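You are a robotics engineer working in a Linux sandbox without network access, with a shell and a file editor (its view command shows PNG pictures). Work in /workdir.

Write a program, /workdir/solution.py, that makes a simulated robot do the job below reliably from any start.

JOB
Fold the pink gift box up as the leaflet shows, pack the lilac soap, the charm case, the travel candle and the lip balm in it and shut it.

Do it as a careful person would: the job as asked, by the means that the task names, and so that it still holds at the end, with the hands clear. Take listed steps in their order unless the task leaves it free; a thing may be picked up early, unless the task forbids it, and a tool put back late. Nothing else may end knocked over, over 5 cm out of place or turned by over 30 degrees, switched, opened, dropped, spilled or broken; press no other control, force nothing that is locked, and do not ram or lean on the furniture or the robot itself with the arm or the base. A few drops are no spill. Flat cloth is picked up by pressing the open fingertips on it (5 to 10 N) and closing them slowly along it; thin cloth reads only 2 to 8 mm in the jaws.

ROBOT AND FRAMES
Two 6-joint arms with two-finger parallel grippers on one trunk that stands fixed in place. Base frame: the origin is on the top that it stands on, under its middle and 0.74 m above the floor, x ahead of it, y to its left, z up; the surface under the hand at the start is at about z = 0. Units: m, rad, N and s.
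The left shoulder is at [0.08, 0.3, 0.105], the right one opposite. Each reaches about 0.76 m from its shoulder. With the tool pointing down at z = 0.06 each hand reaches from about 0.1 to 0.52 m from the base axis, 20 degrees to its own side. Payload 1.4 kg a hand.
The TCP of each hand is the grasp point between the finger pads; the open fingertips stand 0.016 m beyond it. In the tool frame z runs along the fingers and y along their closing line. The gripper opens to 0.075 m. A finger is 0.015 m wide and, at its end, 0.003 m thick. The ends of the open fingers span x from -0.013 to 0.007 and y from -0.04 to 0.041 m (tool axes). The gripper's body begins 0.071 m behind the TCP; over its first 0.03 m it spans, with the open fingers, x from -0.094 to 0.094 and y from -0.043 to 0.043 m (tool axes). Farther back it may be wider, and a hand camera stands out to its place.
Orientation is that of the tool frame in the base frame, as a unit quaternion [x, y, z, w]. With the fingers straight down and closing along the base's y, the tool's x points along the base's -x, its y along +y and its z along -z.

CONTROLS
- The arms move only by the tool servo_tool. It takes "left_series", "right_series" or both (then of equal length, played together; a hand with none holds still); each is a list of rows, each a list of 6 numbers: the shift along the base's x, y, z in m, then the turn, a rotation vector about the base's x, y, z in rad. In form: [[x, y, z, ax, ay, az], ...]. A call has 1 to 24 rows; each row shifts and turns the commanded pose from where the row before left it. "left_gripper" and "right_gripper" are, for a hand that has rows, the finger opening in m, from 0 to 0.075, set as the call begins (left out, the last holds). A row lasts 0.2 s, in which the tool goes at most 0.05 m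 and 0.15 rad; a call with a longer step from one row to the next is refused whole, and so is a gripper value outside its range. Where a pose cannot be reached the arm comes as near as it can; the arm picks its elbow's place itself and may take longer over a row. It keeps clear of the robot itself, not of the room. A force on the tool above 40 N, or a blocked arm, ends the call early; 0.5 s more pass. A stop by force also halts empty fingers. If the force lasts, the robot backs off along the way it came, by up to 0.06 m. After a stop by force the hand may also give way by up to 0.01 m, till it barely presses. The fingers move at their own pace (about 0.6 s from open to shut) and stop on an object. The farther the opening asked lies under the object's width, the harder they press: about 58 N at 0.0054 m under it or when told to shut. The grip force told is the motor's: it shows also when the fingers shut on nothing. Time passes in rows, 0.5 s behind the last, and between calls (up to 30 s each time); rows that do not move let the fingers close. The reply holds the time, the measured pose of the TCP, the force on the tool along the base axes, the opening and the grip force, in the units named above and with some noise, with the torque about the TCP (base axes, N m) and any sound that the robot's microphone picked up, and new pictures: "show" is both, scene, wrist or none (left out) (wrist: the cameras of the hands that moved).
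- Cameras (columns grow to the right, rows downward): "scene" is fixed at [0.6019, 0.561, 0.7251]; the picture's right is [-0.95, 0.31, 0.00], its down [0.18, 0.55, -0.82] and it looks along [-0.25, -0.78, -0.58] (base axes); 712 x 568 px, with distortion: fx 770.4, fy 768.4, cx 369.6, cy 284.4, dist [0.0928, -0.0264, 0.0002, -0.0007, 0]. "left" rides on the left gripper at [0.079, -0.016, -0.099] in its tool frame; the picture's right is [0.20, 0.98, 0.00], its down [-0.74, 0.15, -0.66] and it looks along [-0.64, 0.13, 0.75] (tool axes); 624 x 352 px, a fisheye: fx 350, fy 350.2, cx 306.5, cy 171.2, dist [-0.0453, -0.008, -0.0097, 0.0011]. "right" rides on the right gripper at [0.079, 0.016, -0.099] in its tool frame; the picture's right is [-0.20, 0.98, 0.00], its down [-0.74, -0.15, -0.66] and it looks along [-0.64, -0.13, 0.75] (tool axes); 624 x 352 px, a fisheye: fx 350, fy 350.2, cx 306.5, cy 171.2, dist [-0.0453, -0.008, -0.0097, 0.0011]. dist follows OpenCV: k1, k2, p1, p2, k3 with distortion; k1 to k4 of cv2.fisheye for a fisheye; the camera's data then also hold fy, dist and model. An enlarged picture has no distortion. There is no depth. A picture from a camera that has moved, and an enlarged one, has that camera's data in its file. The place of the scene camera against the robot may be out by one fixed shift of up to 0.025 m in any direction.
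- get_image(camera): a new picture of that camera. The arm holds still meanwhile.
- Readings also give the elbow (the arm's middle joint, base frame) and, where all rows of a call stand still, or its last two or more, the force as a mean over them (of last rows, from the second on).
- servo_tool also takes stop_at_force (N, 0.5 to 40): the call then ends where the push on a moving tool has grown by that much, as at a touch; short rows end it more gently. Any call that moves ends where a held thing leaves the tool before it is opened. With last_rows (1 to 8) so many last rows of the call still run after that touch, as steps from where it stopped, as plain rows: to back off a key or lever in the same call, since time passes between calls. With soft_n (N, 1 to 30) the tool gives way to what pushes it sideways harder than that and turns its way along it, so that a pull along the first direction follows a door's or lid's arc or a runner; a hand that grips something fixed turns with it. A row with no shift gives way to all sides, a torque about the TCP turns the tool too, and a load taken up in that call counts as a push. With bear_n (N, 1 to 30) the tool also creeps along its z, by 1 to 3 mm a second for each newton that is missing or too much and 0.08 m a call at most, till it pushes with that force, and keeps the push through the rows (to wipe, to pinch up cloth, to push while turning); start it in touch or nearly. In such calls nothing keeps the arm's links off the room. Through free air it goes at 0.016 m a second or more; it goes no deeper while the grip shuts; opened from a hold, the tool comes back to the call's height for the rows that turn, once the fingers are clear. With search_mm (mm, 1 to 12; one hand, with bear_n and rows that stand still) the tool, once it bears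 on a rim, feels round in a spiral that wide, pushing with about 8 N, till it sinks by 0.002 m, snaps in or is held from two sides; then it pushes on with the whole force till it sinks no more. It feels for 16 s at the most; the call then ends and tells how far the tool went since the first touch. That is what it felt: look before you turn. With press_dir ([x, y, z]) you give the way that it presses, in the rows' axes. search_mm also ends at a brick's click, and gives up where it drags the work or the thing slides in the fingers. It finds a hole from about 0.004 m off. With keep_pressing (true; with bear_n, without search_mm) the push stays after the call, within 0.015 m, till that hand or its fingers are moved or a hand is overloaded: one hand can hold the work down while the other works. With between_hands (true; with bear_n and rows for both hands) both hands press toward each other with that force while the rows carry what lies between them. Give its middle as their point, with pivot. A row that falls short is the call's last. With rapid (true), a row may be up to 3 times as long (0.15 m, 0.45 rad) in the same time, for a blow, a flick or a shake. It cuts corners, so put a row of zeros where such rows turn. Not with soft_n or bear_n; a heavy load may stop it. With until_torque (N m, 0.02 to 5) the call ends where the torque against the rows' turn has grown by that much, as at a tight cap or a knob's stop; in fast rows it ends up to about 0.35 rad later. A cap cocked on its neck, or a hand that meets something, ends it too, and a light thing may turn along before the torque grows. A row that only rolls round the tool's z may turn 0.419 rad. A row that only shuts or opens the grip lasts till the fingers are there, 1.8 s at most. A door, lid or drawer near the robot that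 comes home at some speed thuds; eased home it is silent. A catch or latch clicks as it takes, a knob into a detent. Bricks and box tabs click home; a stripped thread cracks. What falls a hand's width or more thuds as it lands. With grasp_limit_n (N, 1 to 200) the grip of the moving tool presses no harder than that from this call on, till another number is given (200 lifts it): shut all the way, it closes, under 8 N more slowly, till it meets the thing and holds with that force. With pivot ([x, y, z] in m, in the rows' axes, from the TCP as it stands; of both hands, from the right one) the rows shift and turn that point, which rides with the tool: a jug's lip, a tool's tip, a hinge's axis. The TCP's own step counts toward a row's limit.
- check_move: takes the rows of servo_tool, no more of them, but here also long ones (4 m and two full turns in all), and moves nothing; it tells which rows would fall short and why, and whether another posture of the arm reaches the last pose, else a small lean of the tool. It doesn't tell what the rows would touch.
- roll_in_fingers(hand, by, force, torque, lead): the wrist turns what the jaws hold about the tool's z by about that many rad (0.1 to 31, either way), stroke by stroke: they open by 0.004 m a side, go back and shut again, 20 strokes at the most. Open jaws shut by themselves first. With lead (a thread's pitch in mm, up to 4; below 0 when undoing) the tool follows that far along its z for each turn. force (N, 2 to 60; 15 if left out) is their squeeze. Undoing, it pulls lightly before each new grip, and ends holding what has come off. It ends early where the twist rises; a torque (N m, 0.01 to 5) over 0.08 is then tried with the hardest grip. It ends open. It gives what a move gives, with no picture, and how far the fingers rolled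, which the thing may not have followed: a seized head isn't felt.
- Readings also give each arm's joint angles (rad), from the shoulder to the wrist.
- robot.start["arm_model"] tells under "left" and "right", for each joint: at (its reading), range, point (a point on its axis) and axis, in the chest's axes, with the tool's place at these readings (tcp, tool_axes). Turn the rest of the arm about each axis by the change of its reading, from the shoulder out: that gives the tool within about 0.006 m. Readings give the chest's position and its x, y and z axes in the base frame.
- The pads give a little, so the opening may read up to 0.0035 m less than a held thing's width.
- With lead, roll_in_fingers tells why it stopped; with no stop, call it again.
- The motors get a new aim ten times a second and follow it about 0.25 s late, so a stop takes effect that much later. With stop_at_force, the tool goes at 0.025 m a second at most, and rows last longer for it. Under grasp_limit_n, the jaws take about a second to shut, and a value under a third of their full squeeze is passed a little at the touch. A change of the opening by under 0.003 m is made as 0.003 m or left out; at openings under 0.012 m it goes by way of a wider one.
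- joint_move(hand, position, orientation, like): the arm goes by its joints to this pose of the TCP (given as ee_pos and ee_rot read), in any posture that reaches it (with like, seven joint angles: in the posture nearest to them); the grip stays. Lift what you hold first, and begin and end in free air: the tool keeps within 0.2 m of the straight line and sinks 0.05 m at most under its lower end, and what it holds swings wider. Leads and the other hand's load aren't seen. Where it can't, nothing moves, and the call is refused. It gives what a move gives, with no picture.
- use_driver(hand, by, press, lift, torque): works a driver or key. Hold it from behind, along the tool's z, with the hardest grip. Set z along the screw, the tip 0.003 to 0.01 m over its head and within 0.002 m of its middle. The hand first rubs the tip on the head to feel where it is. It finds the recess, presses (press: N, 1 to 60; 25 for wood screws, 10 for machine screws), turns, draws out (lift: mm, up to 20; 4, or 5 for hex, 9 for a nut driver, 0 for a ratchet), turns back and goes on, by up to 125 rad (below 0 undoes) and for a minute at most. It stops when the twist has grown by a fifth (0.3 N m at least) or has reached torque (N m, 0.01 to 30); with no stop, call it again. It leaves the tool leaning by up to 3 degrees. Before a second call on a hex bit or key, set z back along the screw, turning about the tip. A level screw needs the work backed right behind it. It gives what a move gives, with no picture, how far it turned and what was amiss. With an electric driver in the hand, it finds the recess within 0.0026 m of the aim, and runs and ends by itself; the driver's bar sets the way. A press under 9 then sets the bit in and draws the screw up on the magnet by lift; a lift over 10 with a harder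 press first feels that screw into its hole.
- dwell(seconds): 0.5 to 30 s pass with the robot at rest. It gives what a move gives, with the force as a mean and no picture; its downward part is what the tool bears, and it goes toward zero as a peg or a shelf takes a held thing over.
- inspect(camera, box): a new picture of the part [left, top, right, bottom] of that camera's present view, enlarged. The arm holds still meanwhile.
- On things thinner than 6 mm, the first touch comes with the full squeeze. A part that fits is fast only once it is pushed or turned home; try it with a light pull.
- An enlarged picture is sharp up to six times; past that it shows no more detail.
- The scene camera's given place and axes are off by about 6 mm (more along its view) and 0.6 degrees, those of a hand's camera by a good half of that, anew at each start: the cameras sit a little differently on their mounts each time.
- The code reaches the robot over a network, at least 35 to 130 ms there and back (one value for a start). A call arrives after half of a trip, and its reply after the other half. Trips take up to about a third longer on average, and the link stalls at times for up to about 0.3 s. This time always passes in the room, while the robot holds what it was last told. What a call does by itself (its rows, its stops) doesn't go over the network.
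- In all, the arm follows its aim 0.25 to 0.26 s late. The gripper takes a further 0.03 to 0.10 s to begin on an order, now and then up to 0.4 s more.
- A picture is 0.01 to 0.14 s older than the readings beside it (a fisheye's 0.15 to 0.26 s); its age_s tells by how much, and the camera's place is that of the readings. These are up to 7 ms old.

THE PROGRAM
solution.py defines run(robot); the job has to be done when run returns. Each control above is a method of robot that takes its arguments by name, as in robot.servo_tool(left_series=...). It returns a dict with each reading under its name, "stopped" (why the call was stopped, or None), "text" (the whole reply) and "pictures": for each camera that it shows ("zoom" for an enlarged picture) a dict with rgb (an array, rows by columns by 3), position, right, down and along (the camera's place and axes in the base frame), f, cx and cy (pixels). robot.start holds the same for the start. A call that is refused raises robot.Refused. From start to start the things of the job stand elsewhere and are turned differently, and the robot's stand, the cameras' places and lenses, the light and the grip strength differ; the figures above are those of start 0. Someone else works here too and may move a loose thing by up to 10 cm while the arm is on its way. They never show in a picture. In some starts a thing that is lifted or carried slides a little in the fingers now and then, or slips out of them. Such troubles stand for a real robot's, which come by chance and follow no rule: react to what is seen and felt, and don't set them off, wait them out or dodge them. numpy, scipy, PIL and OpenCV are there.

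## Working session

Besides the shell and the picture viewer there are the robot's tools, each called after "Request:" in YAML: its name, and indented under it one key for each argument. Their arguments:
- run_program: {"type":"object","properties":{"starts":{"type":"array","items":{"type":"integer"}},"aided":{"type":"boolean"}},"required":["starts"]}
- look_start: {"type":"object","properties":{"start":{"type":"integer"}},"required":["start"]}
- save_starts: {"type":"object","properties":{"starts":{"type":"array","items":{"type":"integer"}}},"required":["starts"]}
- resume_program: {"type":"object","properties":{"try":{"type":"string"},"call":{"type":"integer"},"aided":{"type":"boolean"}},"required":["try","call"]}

Start 0 reads:
clock: 0.0
left_ee_pos: [0.3954, 0.2951, 0.1155]
left_ee_rot: [-0.001, 1.0, -0.004, -0.011]
left_wrist_force: [-0.3, -0.1, 0.1]
left_moment: [0.0, -0.02, 0.0]
left_grip_width: 0.075
left_grasp_force: 0.2
left_joint angles: [0.009, 0.442, 0.0, 1.326, 1.396, 1.564, 0.01]
left_elbow: [0.193, 0.299, 0.3442]
right_ee_pos: [0.3941, -0.2956, 0.122]
right_ee_rot: [0.002, 1.0, 0.004, -0.019]
right_wrist_force: [0.3, 0.9, -0.3]
right_moment: [0.0, -0.01, 0.02]
right_grip_width: 0.075
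right_grasp_force: 0.0
right_joint angles: [0.009, 0.456, 0.0, 1.285, 1.442, 1.564, 0.012]
right_elbow: [0.1959, -0.2991, 0.3419]
chest position: [0.0, 0.0001, 0.105]
chest axes: [[1.0, 0.0, 0.0], [0.0, 1.0, 0.0], [0.0, 0.0, 1.0]]
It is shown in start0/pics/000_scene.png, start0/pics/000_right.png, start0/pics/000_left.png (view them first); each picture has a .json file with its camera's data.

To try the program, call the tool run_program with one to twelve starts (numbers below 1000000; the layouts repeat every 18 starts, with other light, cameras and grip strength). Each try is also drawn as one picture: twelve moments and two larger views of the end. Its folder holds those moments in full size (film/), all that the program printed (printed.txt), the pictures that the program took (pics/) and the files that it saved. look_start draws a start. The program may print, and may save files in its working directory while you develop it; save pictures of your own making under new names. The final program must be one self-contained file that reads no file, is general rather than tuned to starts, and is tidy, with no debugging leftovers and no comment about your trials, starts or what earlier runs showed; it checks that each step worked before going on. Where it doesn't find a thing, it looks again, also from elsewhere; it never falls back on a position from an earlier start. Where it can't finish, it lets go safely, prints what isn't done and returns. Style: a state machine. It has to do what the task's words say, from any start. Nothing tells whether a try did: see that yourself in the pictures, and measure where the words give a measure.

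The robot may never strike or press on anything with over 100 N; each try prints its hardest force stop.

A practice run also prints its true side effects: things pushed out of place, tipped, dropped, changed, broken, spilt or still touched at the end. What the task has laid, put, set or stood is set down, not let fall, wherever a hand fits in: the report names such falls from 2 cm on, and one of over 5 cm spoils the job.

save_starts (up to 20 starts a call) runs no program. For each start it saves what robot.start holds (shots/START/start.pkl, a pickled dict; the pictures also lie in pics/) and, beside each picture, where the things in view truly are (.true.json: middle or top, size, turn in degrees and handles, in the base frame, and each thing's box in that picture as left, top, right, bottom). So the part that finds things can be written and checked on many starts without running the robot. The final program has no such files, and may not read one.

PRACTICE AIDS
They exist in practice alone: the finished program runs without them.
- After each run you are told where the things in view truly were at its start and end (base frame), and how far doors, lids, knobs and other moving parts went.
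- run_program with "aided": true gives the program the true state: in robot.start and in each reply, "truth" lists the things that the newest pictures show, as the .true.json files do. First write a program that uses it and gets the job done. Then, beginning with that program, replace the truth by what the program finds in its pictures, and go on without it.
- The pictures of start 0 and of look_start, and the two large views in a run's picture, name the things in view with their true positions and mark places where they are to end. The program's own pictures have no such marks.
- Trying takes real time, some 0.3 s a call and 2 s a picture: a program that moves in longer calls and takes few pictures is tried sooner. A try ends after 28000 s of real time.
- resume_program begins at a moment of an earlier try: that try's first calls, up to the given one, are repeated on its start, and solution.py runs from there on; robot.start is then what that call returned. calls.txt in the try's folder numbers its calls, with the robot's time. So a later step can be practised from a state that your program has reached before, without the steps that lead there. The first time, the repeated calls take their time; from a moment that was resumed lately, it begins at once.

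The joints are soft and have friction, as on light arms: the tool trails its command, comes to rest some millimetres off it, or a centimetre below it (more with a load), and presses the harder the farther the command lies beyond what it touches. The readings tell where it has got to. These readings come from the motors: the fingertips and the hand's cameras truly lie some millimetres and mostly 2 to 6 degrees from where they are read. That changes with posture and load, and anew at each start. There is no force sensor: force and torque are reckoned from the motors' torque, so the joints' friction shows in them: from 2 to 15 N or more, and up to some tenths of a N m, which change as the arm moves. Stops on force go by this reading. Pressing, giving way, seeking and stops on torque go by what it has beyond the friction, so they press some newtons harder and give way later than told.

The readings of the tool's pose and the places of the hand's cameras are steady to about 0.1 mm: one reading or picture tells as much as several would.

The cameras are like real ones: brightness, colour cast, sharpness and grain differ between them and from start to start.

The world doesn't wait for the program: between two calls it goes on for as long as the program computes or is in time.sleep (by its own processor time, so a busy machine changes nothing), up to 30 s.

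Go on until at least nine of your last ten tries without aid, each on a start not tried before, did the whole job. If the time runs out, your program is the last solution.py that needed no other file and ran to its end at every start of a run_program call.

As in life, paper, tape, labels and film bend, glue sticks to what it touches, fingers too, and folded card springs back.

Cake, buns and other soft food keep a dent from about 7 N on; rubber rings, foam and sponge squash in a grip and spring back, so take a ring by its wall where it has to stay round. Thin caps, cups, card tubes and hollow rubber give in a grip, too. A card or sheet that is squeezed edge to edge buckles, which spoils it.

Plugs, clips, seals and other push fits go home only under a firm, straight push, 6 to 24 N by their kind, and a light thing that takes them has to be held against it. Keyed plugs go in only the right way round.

```bash
cd /workdir; ls -laR . | head -50; nproc; free -g; python3 -c "import cv2, scipy, numpy; print(cv2.__version__, scipy.__version__, numpy.__version__)"; cat start0/pics/*.json
```

```text
.:
total 16
drwxr-xr-x  4 agent agent 4096 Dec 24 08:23 .
drwxr-xr-x 22 root  root  4096 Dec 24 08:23 ..
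drwxr-xr-x  2 agent agent 4096 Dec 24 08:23 pics
drwxr-xr-x  3 agent agent 4096 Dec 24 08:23 start0

./pics:
total 8
drwxr-xr-x 2 agent agent 4096 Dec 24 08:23 .
drwxr-xr-x 4 agent agent 4096 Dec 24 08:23 ..

./start0:
total 12
drwxr-xr-x 3 agent agent 4096 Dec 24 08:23 .
drwxr-xr-x 4 agent agent 4096 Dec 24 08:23 ..
drwxr-xr-x 2 agent agent 4096 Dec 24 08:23 pics

./start0/pics:
total 1048
drwxr-xr-x 2 agent agent   4096 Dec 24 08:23 .
drwxr-xr-x 3 agent agent   4096 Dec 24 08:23 ..
-rw-r--r-- 1 agent agent    271 Jan  1  1970 000_left.json
-rw-r--r-- 1 agent agent 280459 Jan  1  1970 000_left.png
-rw-r--r-- 1 agent agent    277 Jan  1  1970 000_right.json
-rw-r--r-- 1 agent agent 248367 Jan  1  1970 000_right.png
-rw-r--r-- 1 agent agent    274 Jan  1  1970 000_scene.json
-rw-r--r-- 1 agent agent 519589 Jan  1  1970 000_scene.png
2
               total        used        free      shared  buff/cache   available
Mem:               3           0           3           0           0           3
Swap:              0           0           0
4.12.0 1.16.1 2.3.5
{"position": [0.3182, 0.2785, 0.2159], "right": [-0.2066, 0.9784, -0.003], "down": [0.7515, 0.1606, 0.64], "along": [0.6267, 0.13, -0.7683], "f": 350.0, "cx": 306.5, "cy": 171.2, "fy": 350.2, "dist": [-0.0453, -0.008, -0.0097, 0.0011], "model": "fisheye", "age_s": 0.232}{"position": [0.3187, -0.2793, 0.2249], "right": [0.2055, 0.9787, -0.0009], "down": [0.7627, -0.1595, 0.6268], "along": [0.6132, -0.1295, -0.7792], "f": 350.0, "cx": 306.5, "cy": 171.2, "fy": 350.2, "dist": [-0.0453, -0.008, -0.0097, 0.0011], "model": "fisheye", "age_s": 0.17}{"position": [0.6019, 0.561, 0.7251], "right": [-0.9522, 0.3055, 0.0], "down": [0.1759, 0.5481, -0.8177], "along": [-0.2498, -0.7786, -0.5756], "f": 770.4, "cx": 369.6, "cy": 284.4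, "fy": 768.4, "dist": [0.0928, -0.0264, 0.0002, -0.0007, 0], "model": "radial", "age_s": 0.1}
```

View /workdir/start0/pics/000_scene.png

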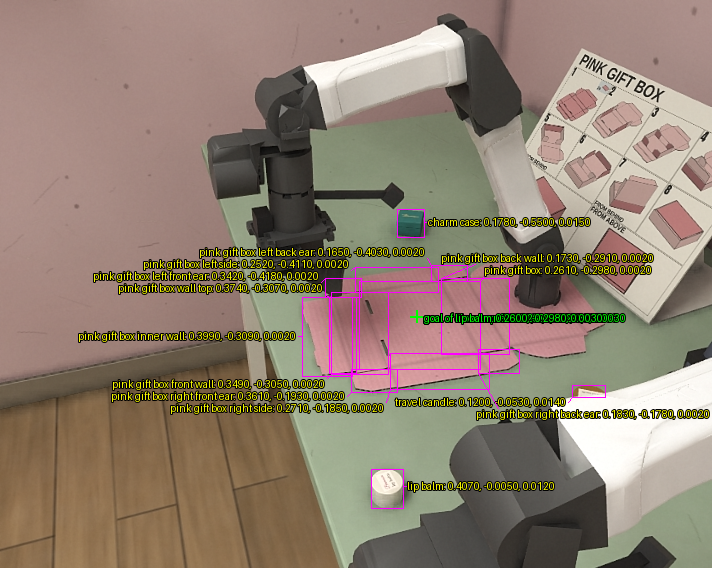

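View /workdir/start0/pics/000_right.png

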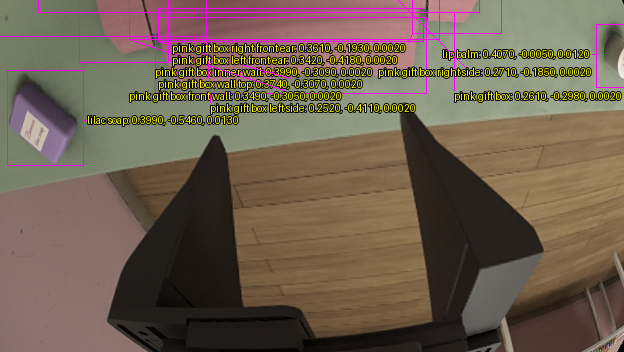

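View /workdir/start0/pics/000_left.png

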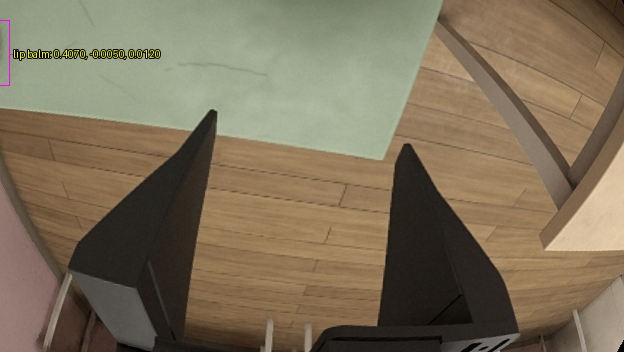

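Request:
save_starts:
  starts: [0,1,2,3,4,5,6,7,8,9,10,11,12,13,14,15,16,17]

```text
shots/0: start.pkl, pics/000_scene.true.json, pics/000_right.true.json, pics/000_left.true.json
shots/1: start.pkl, pics/000_scene.true.json, pics/000_right.true.json, pics/000_left.true.json
shots/2: start.pkl, pics/000_scene.true.json, pics/000_right.true.json, pics/000_left.true.json
shots/3: start.pkl, pics/000_scene.true.json, pics/000_right.true.json, pics/000_left.true.json
shots/4: start.pkl, pics/000_scene.true.json, pics/000_right.true.json, pics/000_left.true.json
shots/5: start.pkl, pics/000_scene.true.json, pics/000_right.true.json, pics/000_left.true.json
shots/6: start.pkl, pics/000_scene.true.json, pics/000_right.true.json, pics/000_left.true.json
shots/7: start.pkl, pics/000_scene.true.json, pics/000_right.true.json, pics/000_left.true.json
shots/8: start.pkl, pics/000_scene.true.json, pics/000_right.true.json, pics/000_left.true.json
shots/9: start.pkl, pics/000_scene.true.json, pics/000_right.true.json, pics/000_left.true.json
shots/10: start.pkl, pics/000_scene.true.json, pics/000_right.true.json, pics/000_left.true.json
shots/11: start.pkl, pics/000_scene.true.json, pics/000_right.true.json, pics/000_left.true.json
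shots/12: start.pkl, pics/000_scene.true.json, pics/000_right.true.json, pics/000_left.true.json
shots/13: start.pkl, pics/000_scene.true.json, pics/000_right.true.json, pics/000_left.true.json
shots/14: start.pkl, pics/000_scene.true.json, pics/000_right.true.json, pics/000_left.true.json
shots/15: start.pkl, pics/000_scene.true.json, pics/000_right.true.json, pics/000_left.true.json
shots/16: start.pkl, pics/000_scene.true.json, pics/000_right.true.json, pics/000_left.true.json
shots/17: start.pkl, pics/000_scene.true.json, pics/000_right.true.json, pics/000_left.true.json
```

```bash
cd /workdir; ls -R shots/0; python3 -c "
import json,pickle
for x in json.load(open('shots/0/pics/000_scene.true.json')): print(x)
s=pickle.load(open('shots/0/start.pkl','rb'))
for k,v in s.items():
    if k=='pictures':
        for c,p in v.items(): print(c,{a:(b if a!='rgb' else b.shape) for a,b in p.items()})
    else: print(k,v)
"; cat shots/0/pics/000_scene.true.json
```

```text
shots/0:
pics
start.pkl

shots/0/pics:
000_left.json
000_left.png
000_left.true.json
000_right.json
000_right.png
000_right.true.json
000_scene.json
000_scene.png
000_scene.true.json
time_s
things
stopped None
text clock: 0.0
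left_ee_pos: [0.3954, 0.2951, 0.1155]
left_ee_rot: [-0.001, 1.0, -0.004, -0.011]
left_wrist_force: [-0.3, -0.1, 0.1]
left_moment: [0.0, -0.02, 0.0]
left_grip_width: 0.075
left_grasp_force: 0.2
left_joint angles: [0.009, 0.442, 0.0, 1.326, 1.396, 1.564, 0.01]
left_elbow: [0.193, 0.299, 0.3442]
right_ee_pos: [0.3941, -0.2956, 0.122]
right_ee_rot: [0.002, 1.0, 0.004, -0.019]
right_wrist_force: [0.3, 0.9, -0.3]
right_moment: [0.0, -0.01, 0.02]
right_grip_width: 0.075
right_grasp_force: 0.0
right_joint angles: [0.009, 0.456, 0.0, 1.285, 1.442, 1.564, 0.012]
right_elbow: [0.1959, -0.2991, 0.3419]
chest position: [0.0, 0.0001, 0.105]
chest axes: [[1.0, 0.0, 0.0], [0.0, 1.0, 0.0], [0.0, 0.0, 1.0]]
clock 0.0
left_ee_pos [0.3954, 0.2951, 0.1155]
left_ee_rot [-0.001, 1.0, -0.004, -0.011]
left_wrist_force [-0.3, -0.1, 0.1]
left_moment [0.0, -0.02, 0.0]
left_grip_width 0.075
left_grasp_force 0.2
left_joint angles [0.009, 0.442, 0.0, 1.326, 1.396, 1.564, 0.01]
left_elbow [0.193, 0.299, 0.3442]
right_ee_pos [0.3941, -0.2956, 0.122]
right_ee_rot [0.002, 1.0, 0.004, -0.019]
right_wrist_force [0.3, 0.9, -0.3]
right_moment [0.0, -0.01, 0.02]
right_grip_width 0.075
right_grasp_force 0.0
right_joint angles [0.009, 0.456, 0.0, 1.285, 1.442, 1.564, 0.012]
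right_elbow [0.1959, -0.2991, 0.3419]
chest position [0.0, 0.0001, 0.105]
chest axes [[1.0, 0.0, 0.0], [0.0, 1.0, 0.0], [0.0, 0.0, 1.0]]
scene {'position': array([0.6019, 0.561 , 0.7251]), 'right': array([-0.9522,  0.3055,  0.    ]), 'down': array([ 0.1759,  0.5481, -0.8177]), 'along': array([-0.2498, -0.7786, -0.5756]), 'f': 770.4, 'cx': 369.6, 'cy': 284.4, 'fy': 768.4, 'dist': array([ 0.0928, -0.0264,  0.0002, -0.0007,  0.    ]), 'model': 'radial', 'age_s': 0.1, 'rgb': (568, 712, 3)}
right {'position': array([ 0.3187, -0.2793,  0.2249]), 'right': array([ 2.055e-01,  9.787e-01, -9.000e-04]), 'down': array([ 0.7627, -0.1595,  0.6268]), 'along': array([ 0.6132, -0.1295, -0.7792]), 'f': 350.0, 'cx': 306.5, 'cy': 171.2, 'fy': 350.2, 'dist': array([-0.0453, -0.008 , -0.0097,  0.0011]), 'model': 'fisheye', 'age_s': 0.17, 'rgb': (352, 624, 3)}
left {'position': array([0.3182, 0.2785, 0.2159]), 'right': array([-0.2066,  0.9784, -0.003 ]), 'down': array([0.7515, 0.1606, 0.64  ]), 'along': array([ 0.6267,  0.13  , -0.7683]), 'f': 350.0, 'cx': 306.5, 'cy': 171.2, 'fy': 350.2, 'dist': array([-0.0453, -0.008 , -0.0097,  0.0011]), 'model': 'fisheye', 'age_s': 0.232, 'rgb': (352, 624, 3)}
arm_model {'left': {'at': [0.00942, 0.44157, 0.0, 1.3261, 1.39539, 1.56312, 0.01117], 'range': [[-2.58309, 3.01942], [-1.53589, 2.05949], [0.0, 0.0], [0.03491, 3.05433], [-1.53589, 1.53589], [0.03491, 3.10669], [-2.05949, 2.05949]], 'point': [[0.06, 0.3, -0.0409], [0.08, 0.2998, 0.0], [0.08, 0.2998, 0.0], [0.1928, 0.2987, 0.2387], [0.4448, 0.2964, 0.2497], [0.4827, 0.296, 0.1748], [0.4424, 0.2961, 0.1404]], 'axis': [[0.0, 0.0, -1.0], [0.0094, 1.0, 0.0], [0.0, 0.0, 0.0], [0.0094, 1.0, 0.0], [0.0094, 1.0, 0.0], [0.9997, -0.0094, -0.0214], [0.0215, 0.0076, 0.9997]], 'slides': [False, False, False, False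, False, False, False], 'tcp': [0.3956, 0.2951, 0.0104], 'tool_axes': [[-0.9998, -0.0018, 0.0215], [-0.002, 1.0, -0.0075], [-0.0215, -0.0076, -0.9997]]}, 'right': {'at': [0.00785, 0.45501, 0.0, 1.28439, 1.44094, 1.56329, 0.01222], 'range': [[-2.58309, 3.01942], [-1.53589, 2.05949], [0.0, 0.0], [0.03491, 3.05433], [-1.53589, 1.53589], [0.03491, 3.10669], [-2.05949, 2.05949]], 'point': [[0.06, -0.3, -0.0409], [0.08, -0.2998, 0.0], [0.08, -0.2998, 0.0], [0.196, -0.2989, 0.2372], [0.4476, -0.2969, 0.2552], [0.4842, -0.2966, 0.1797], [0.4434, -0.2967, 0.146]], 'axis': [[0.0, 0.0, 1.0], [-0.0079, 1.0, 0.0], [0.0, 0.0, 0.0], [-0.0079, 1.0, 0.0], [-0.0079, 1.0, 0.0], [-0.9992, -0.0079, 0.0388], [-0.0389, 0.0073, -0.9992]], 'slides': [False, False, False, False, False, False, False], 'tcp': [0.3943, -0.2955, 0.0168], 'tool_axes': [[-0.9992, 0.0043, 0.0389], [0.0046, 1.0, 0.0071], [-0.0389, 0.0073, -0.9992]]}}
{"time_s": 0.0, "things": [{"name": "pink gift box", "centre": [0.261, -0.298, 0.002], "size": [0.183, 0.133, 0.003], "yaw": 85.0, "tilt": 0, "foot_top_z": [0.0, 0.003], "box": [359, 281, 480, 369]}, {"name": "lilac soap", "centre": [0.399, -0.546, 0.013], "size": [0.048, 0.072, 0.026], "yaw": 122.0, "tilt": 0, "foot_top_z": [0.0, 0.026]}, {"name": "pink gift box inside", "top": [0.26, -0.298, 0.003], "size": [0.156, 0.096], "yaw": 85.0}, {"name": "charm case", "centre": [0.178, -0.55, 0.015], "size": [0.042, 0.042, 0.03], "yaw": 152.0, "tilt": 0, "foot_top_z": [0.0, 0.03], "box": [397, 209, 424, 237]}, {"name": "travel candle", "centre": [0.12, -0.053, 0.014], "size": [0.044, 0.044, 0.028], "yaw": -34.0, "tilt": 0, "foot_top_z": [0.0, 0.028], "box": [572, 385, 605, 397]}, {"name": "lip balm", "centre": [0.407, -0.005, 0.012], "size": [0.036, 0.036, 0.024], "yaw": -84.0, "tilt":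 0, "foot_top_z": [0.0, 0.024], "box": [371, 469, 403, 508]}, {"name": "pink gift box inner wall", "centre": [0.399, -0.309, 0.002], "handles": [[0.412, -0.31, 0.002]], "moves": "turns", "axis": [-0.08, -1.0, 0.0], "pivot": [0.377, -0.307, 0.002], "now": 0.0, "shut_open": [90.0, 0.0], "box": [302, 297, 352, 376]}, {"name": "pink gift box wall top", "centre": [0.374, -0.307, 0.002], "moves": "turns", "axis": [-0.08, -1.0, 0.0], "pivot": [0.371, -0.307, 0.002], "now": -0.0, "shut_open": [90.0, 0.0], "box": [329, 297, 356, 373]}, {"name": "pink gift box front wall", "centre": [0.349, -0.305, 0.002], "moves": "turns", "axis": [-0.08, -1.0, 0.0], "pivot": [0.328, -0.303, 0.002], "now": -0.0, "shut_open": [90.0, 0.0], "box": [331, 292, 388, 374]}, {"name": "pink gift box right front ear", "centre": [0.361, -0.193, 0.002], "handles": [[0.381, -0.199, 0.002]], "moves": "turns", "axis": [-0.08, -1.0, 0.0], "pivot": [0.334, -0.19, 0.002], "now": -0.0, "shut_open": [90.0, 0.0], "box": [351, 369, 397, 392]}, {"name": "pink gift box left front ear", "centre": [0.342, -0.418, 0.002], "handles": [[0.364, -0.411, 0.002]], "moves": "turns", "axis": [-0.08, -1.0, 0.0], "pivot": [0.315, -0.416, 0.002], "now": -0.0, "shut_open": [90.0, 0.0], "box": [325, 278, 361, 297]}, {"name": "pink gift box right side", "centre": [0.271, -0.185, 0.002], "moves": "turns", "axis": [1.0, -0.08, 0.0], "pivot": [0.269, -0.207, 0.002], "now": 0.0, "shut_open": [90.0, 0.0], "box": [390, 353, 489, 389]}, {"name": "pink gift box left side", "centre": [0.252, -0.411, 0.002], "moves": "turns", "axis": [-1.0, 0.08, 0.0], "pivot": [0.254, -0.389, 0.002], "now": 0.0, "shut_open": [90.0, 0.0], "box": [355, 267, 438, 292]}, {"name": "pink gift box back wall", "centre": [0.173, -0.291, 0.002], "moves": "turns", "axis":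 [0.08, 1.0, 0.0], "pivot": [0.195, -0.292, 0.002], "now": -0.0, "shut_open": [90.0, 0.0], "box": [441, 278, 509, 354]}, {"name": "pink gift box right back ear", "centre": [0.183, -0.178, 0.002], "handles": [[0.165, -0.181, 0.002]], "moves": "turns", "axis": [0.08, 1.0, 0.0], "pivot": [0.208, -0.179, 0.002], "now": 0.0, "shut_open": [90.0, 0.0], "box": [478, 349, 519, 373]}, {"name": "pink gift box left back ear", "centre": [0.165, -0.403, 0.002], "handles": [[0.148, -0.393, 0.002]], "moves": "turns", "axis": [0.08, 1.0, 0.0], "pivot": [0.189, -0.406, 0.002], "now": 0.0, "shut_open": [90.0, 0.0], "box": [431, 265, 467, 281]}]}
```

```bash
cd /workdir; mkdir -p tmp; python3 -c "
import pickle,numpy as np,cv2
for g in range(3):
    ims=[]
    for i in range(g*6,g*6+6):
        s=pickle.load(open(f'shots/{i}/start.pkl','rb'))
        im=s['pictures']['scene']['rgb'][:,:,::-1].copy()
        p=s['pictures']['scene']
        print(i,im.shape,p['position'],p['along'],p['f'],s['left_ee_pos'],s['right_ee_pos'])
        im=cv2.resize(im,(712,568))
        cv2.putText(im,str(i),(10,30),0,1,(0,0,255),2)
        ims.append(im)
    cv2.imwrite(f'tmp/m{g}.png',np.vstack([np.hstack(ims[:3]),np.hstack(ims[3:])]))
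"
```

```text
0 (568, 712, 3) [0.6019 0.561  0.7251] [-0.2498 -0.7786 -0.5756] 770.4 [0.3954, 0.2951, 0.1155] [0.3941, -0.2956, 0.122]
1 (568, 712, 3) [0.7438 0.4707 0.6281] [-0.4846 -0.7328 -0.4776] 770.4 [0.3971, 0.2955, 0.1221] [0.3992, -0.295, 0.1258]
2 (568, 712, 3) [0.5062 0.7831 0.9031] [-0.1723 -0.5059 -0.8452] 552.2 [0.1618, 0.5413, 0.1267] [0.3874, -0.2224, 0.1249]
3 (568, 712, 3) [ 0.4213 -0.4597  0.8025] [-0.2207  0.6369 -0.7387] 642.6 [0.3966, 0.295, 0.1129] [0.3966, -0.2952, 0.1192]
4 (568, 712, 3) [ 0.2614 -1.5849  1.2839] [-0.0477  0.7323 -0.6793] 770.4 [0.3019, 0.2424, 0.1826] [0.3968, -0.2953, 0.1192]
5 (568, 712, 3) [0.6854 0.5886 0.8443] [-0.4577 -0.3667 -0.81  ] 580.2 [0.188, 0.6294, 0.1109] [0.3987, -0.2957, 0.1196]
6 (568, 712, 3) [ 0.5543 -0.8442  0.6424] [-0.3799  0.659  -0.6491] 689.2 [0.3959, 0.296, 0.1132] [0.3962, -0.2952, 0.1196]
7 (568, 712, 3) [0.5451 0.553  0.7943] [-0.2627 -0.7742 -0.5758] 770.4 [0.3944, 0.2949, 0.1154] [0.3963, -0.2959, 0.1191]
8 (568, 712, 3) [ 0.6062 -0.8882  0.7537] [-0.3623  0.6041 -0.7098] 661.7 [0.3973, 0.2951, 0.1134] [0.3974, -0.2955, 0.1201]
9 (568, 712, 3) [0.6603 0.4623 0.7389] [-0.3725 -0.6832 -0.6281] 663.1 [0.398, 0.2956, 0.1159] [0.3953, -0.2951, 0.1203]
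10 (568, 712, 3) [0.5774 0.4278 0.7575] [-0.4227 -0.6259 -0.6554] 770.4 [0.396, 0.2951, 0.1125] [0.3966, -0.2956, 0.1194]
11 (568, 712, 3) [0.728  0.9173 1.0352] [-0.41   -0.5082 -0.7574] 770.4 [0.3989, 0.2953, 0.1263] [0.3964, -0.295, 0.1199]
12 (568, 712, 3) [ 0.6297 -0.3718  0.8087] [-0.4109  0.615  -0.673 ] 770.4 [0.3962, 0.2947, 0.1126] [0.3983, -0.2953, 0.1191]
13 (568, 712, 3) [0.7442 0.5168 1.1111] [-0.3396 -0.5746 -0.7446] 770.4 [0.3966, 0.2952, 0.1133] [0.1901, -0.6281, 0.1171]
14 (568, 712, 3) [ 0.3498 -0.9964  0.6492] [-0.1503  0.7186 -0.679 ] 574.6 [0.3977, 0.2947, 0.1242] [0.3986, -0.2966, 0.1264]
15 (568, 712, 3) [ 0.6344 -0.3867  0.7801] [-0.4044  0.5589 -0.7239] 727.1 [0.3974, 0.2954, 0.1124] [0.3972, -0.2957, 0.119]
16 (568, 712, 3) [ 0.6394 -0.3202  0.8334] [-0.422   0.4922 -0.7614] 663.2 [0.1887, 0.629, 0.1098] [0.3972, -0.2955, 0.1195]
17 (568, 712, 3) [0.538  0.3171 0.9149] [-0.305  -0.5563 -0.773 ] 761.0 [0.3962, 0.2959, 0.1127] [0.3976, -0.2954, 0.1189]
```

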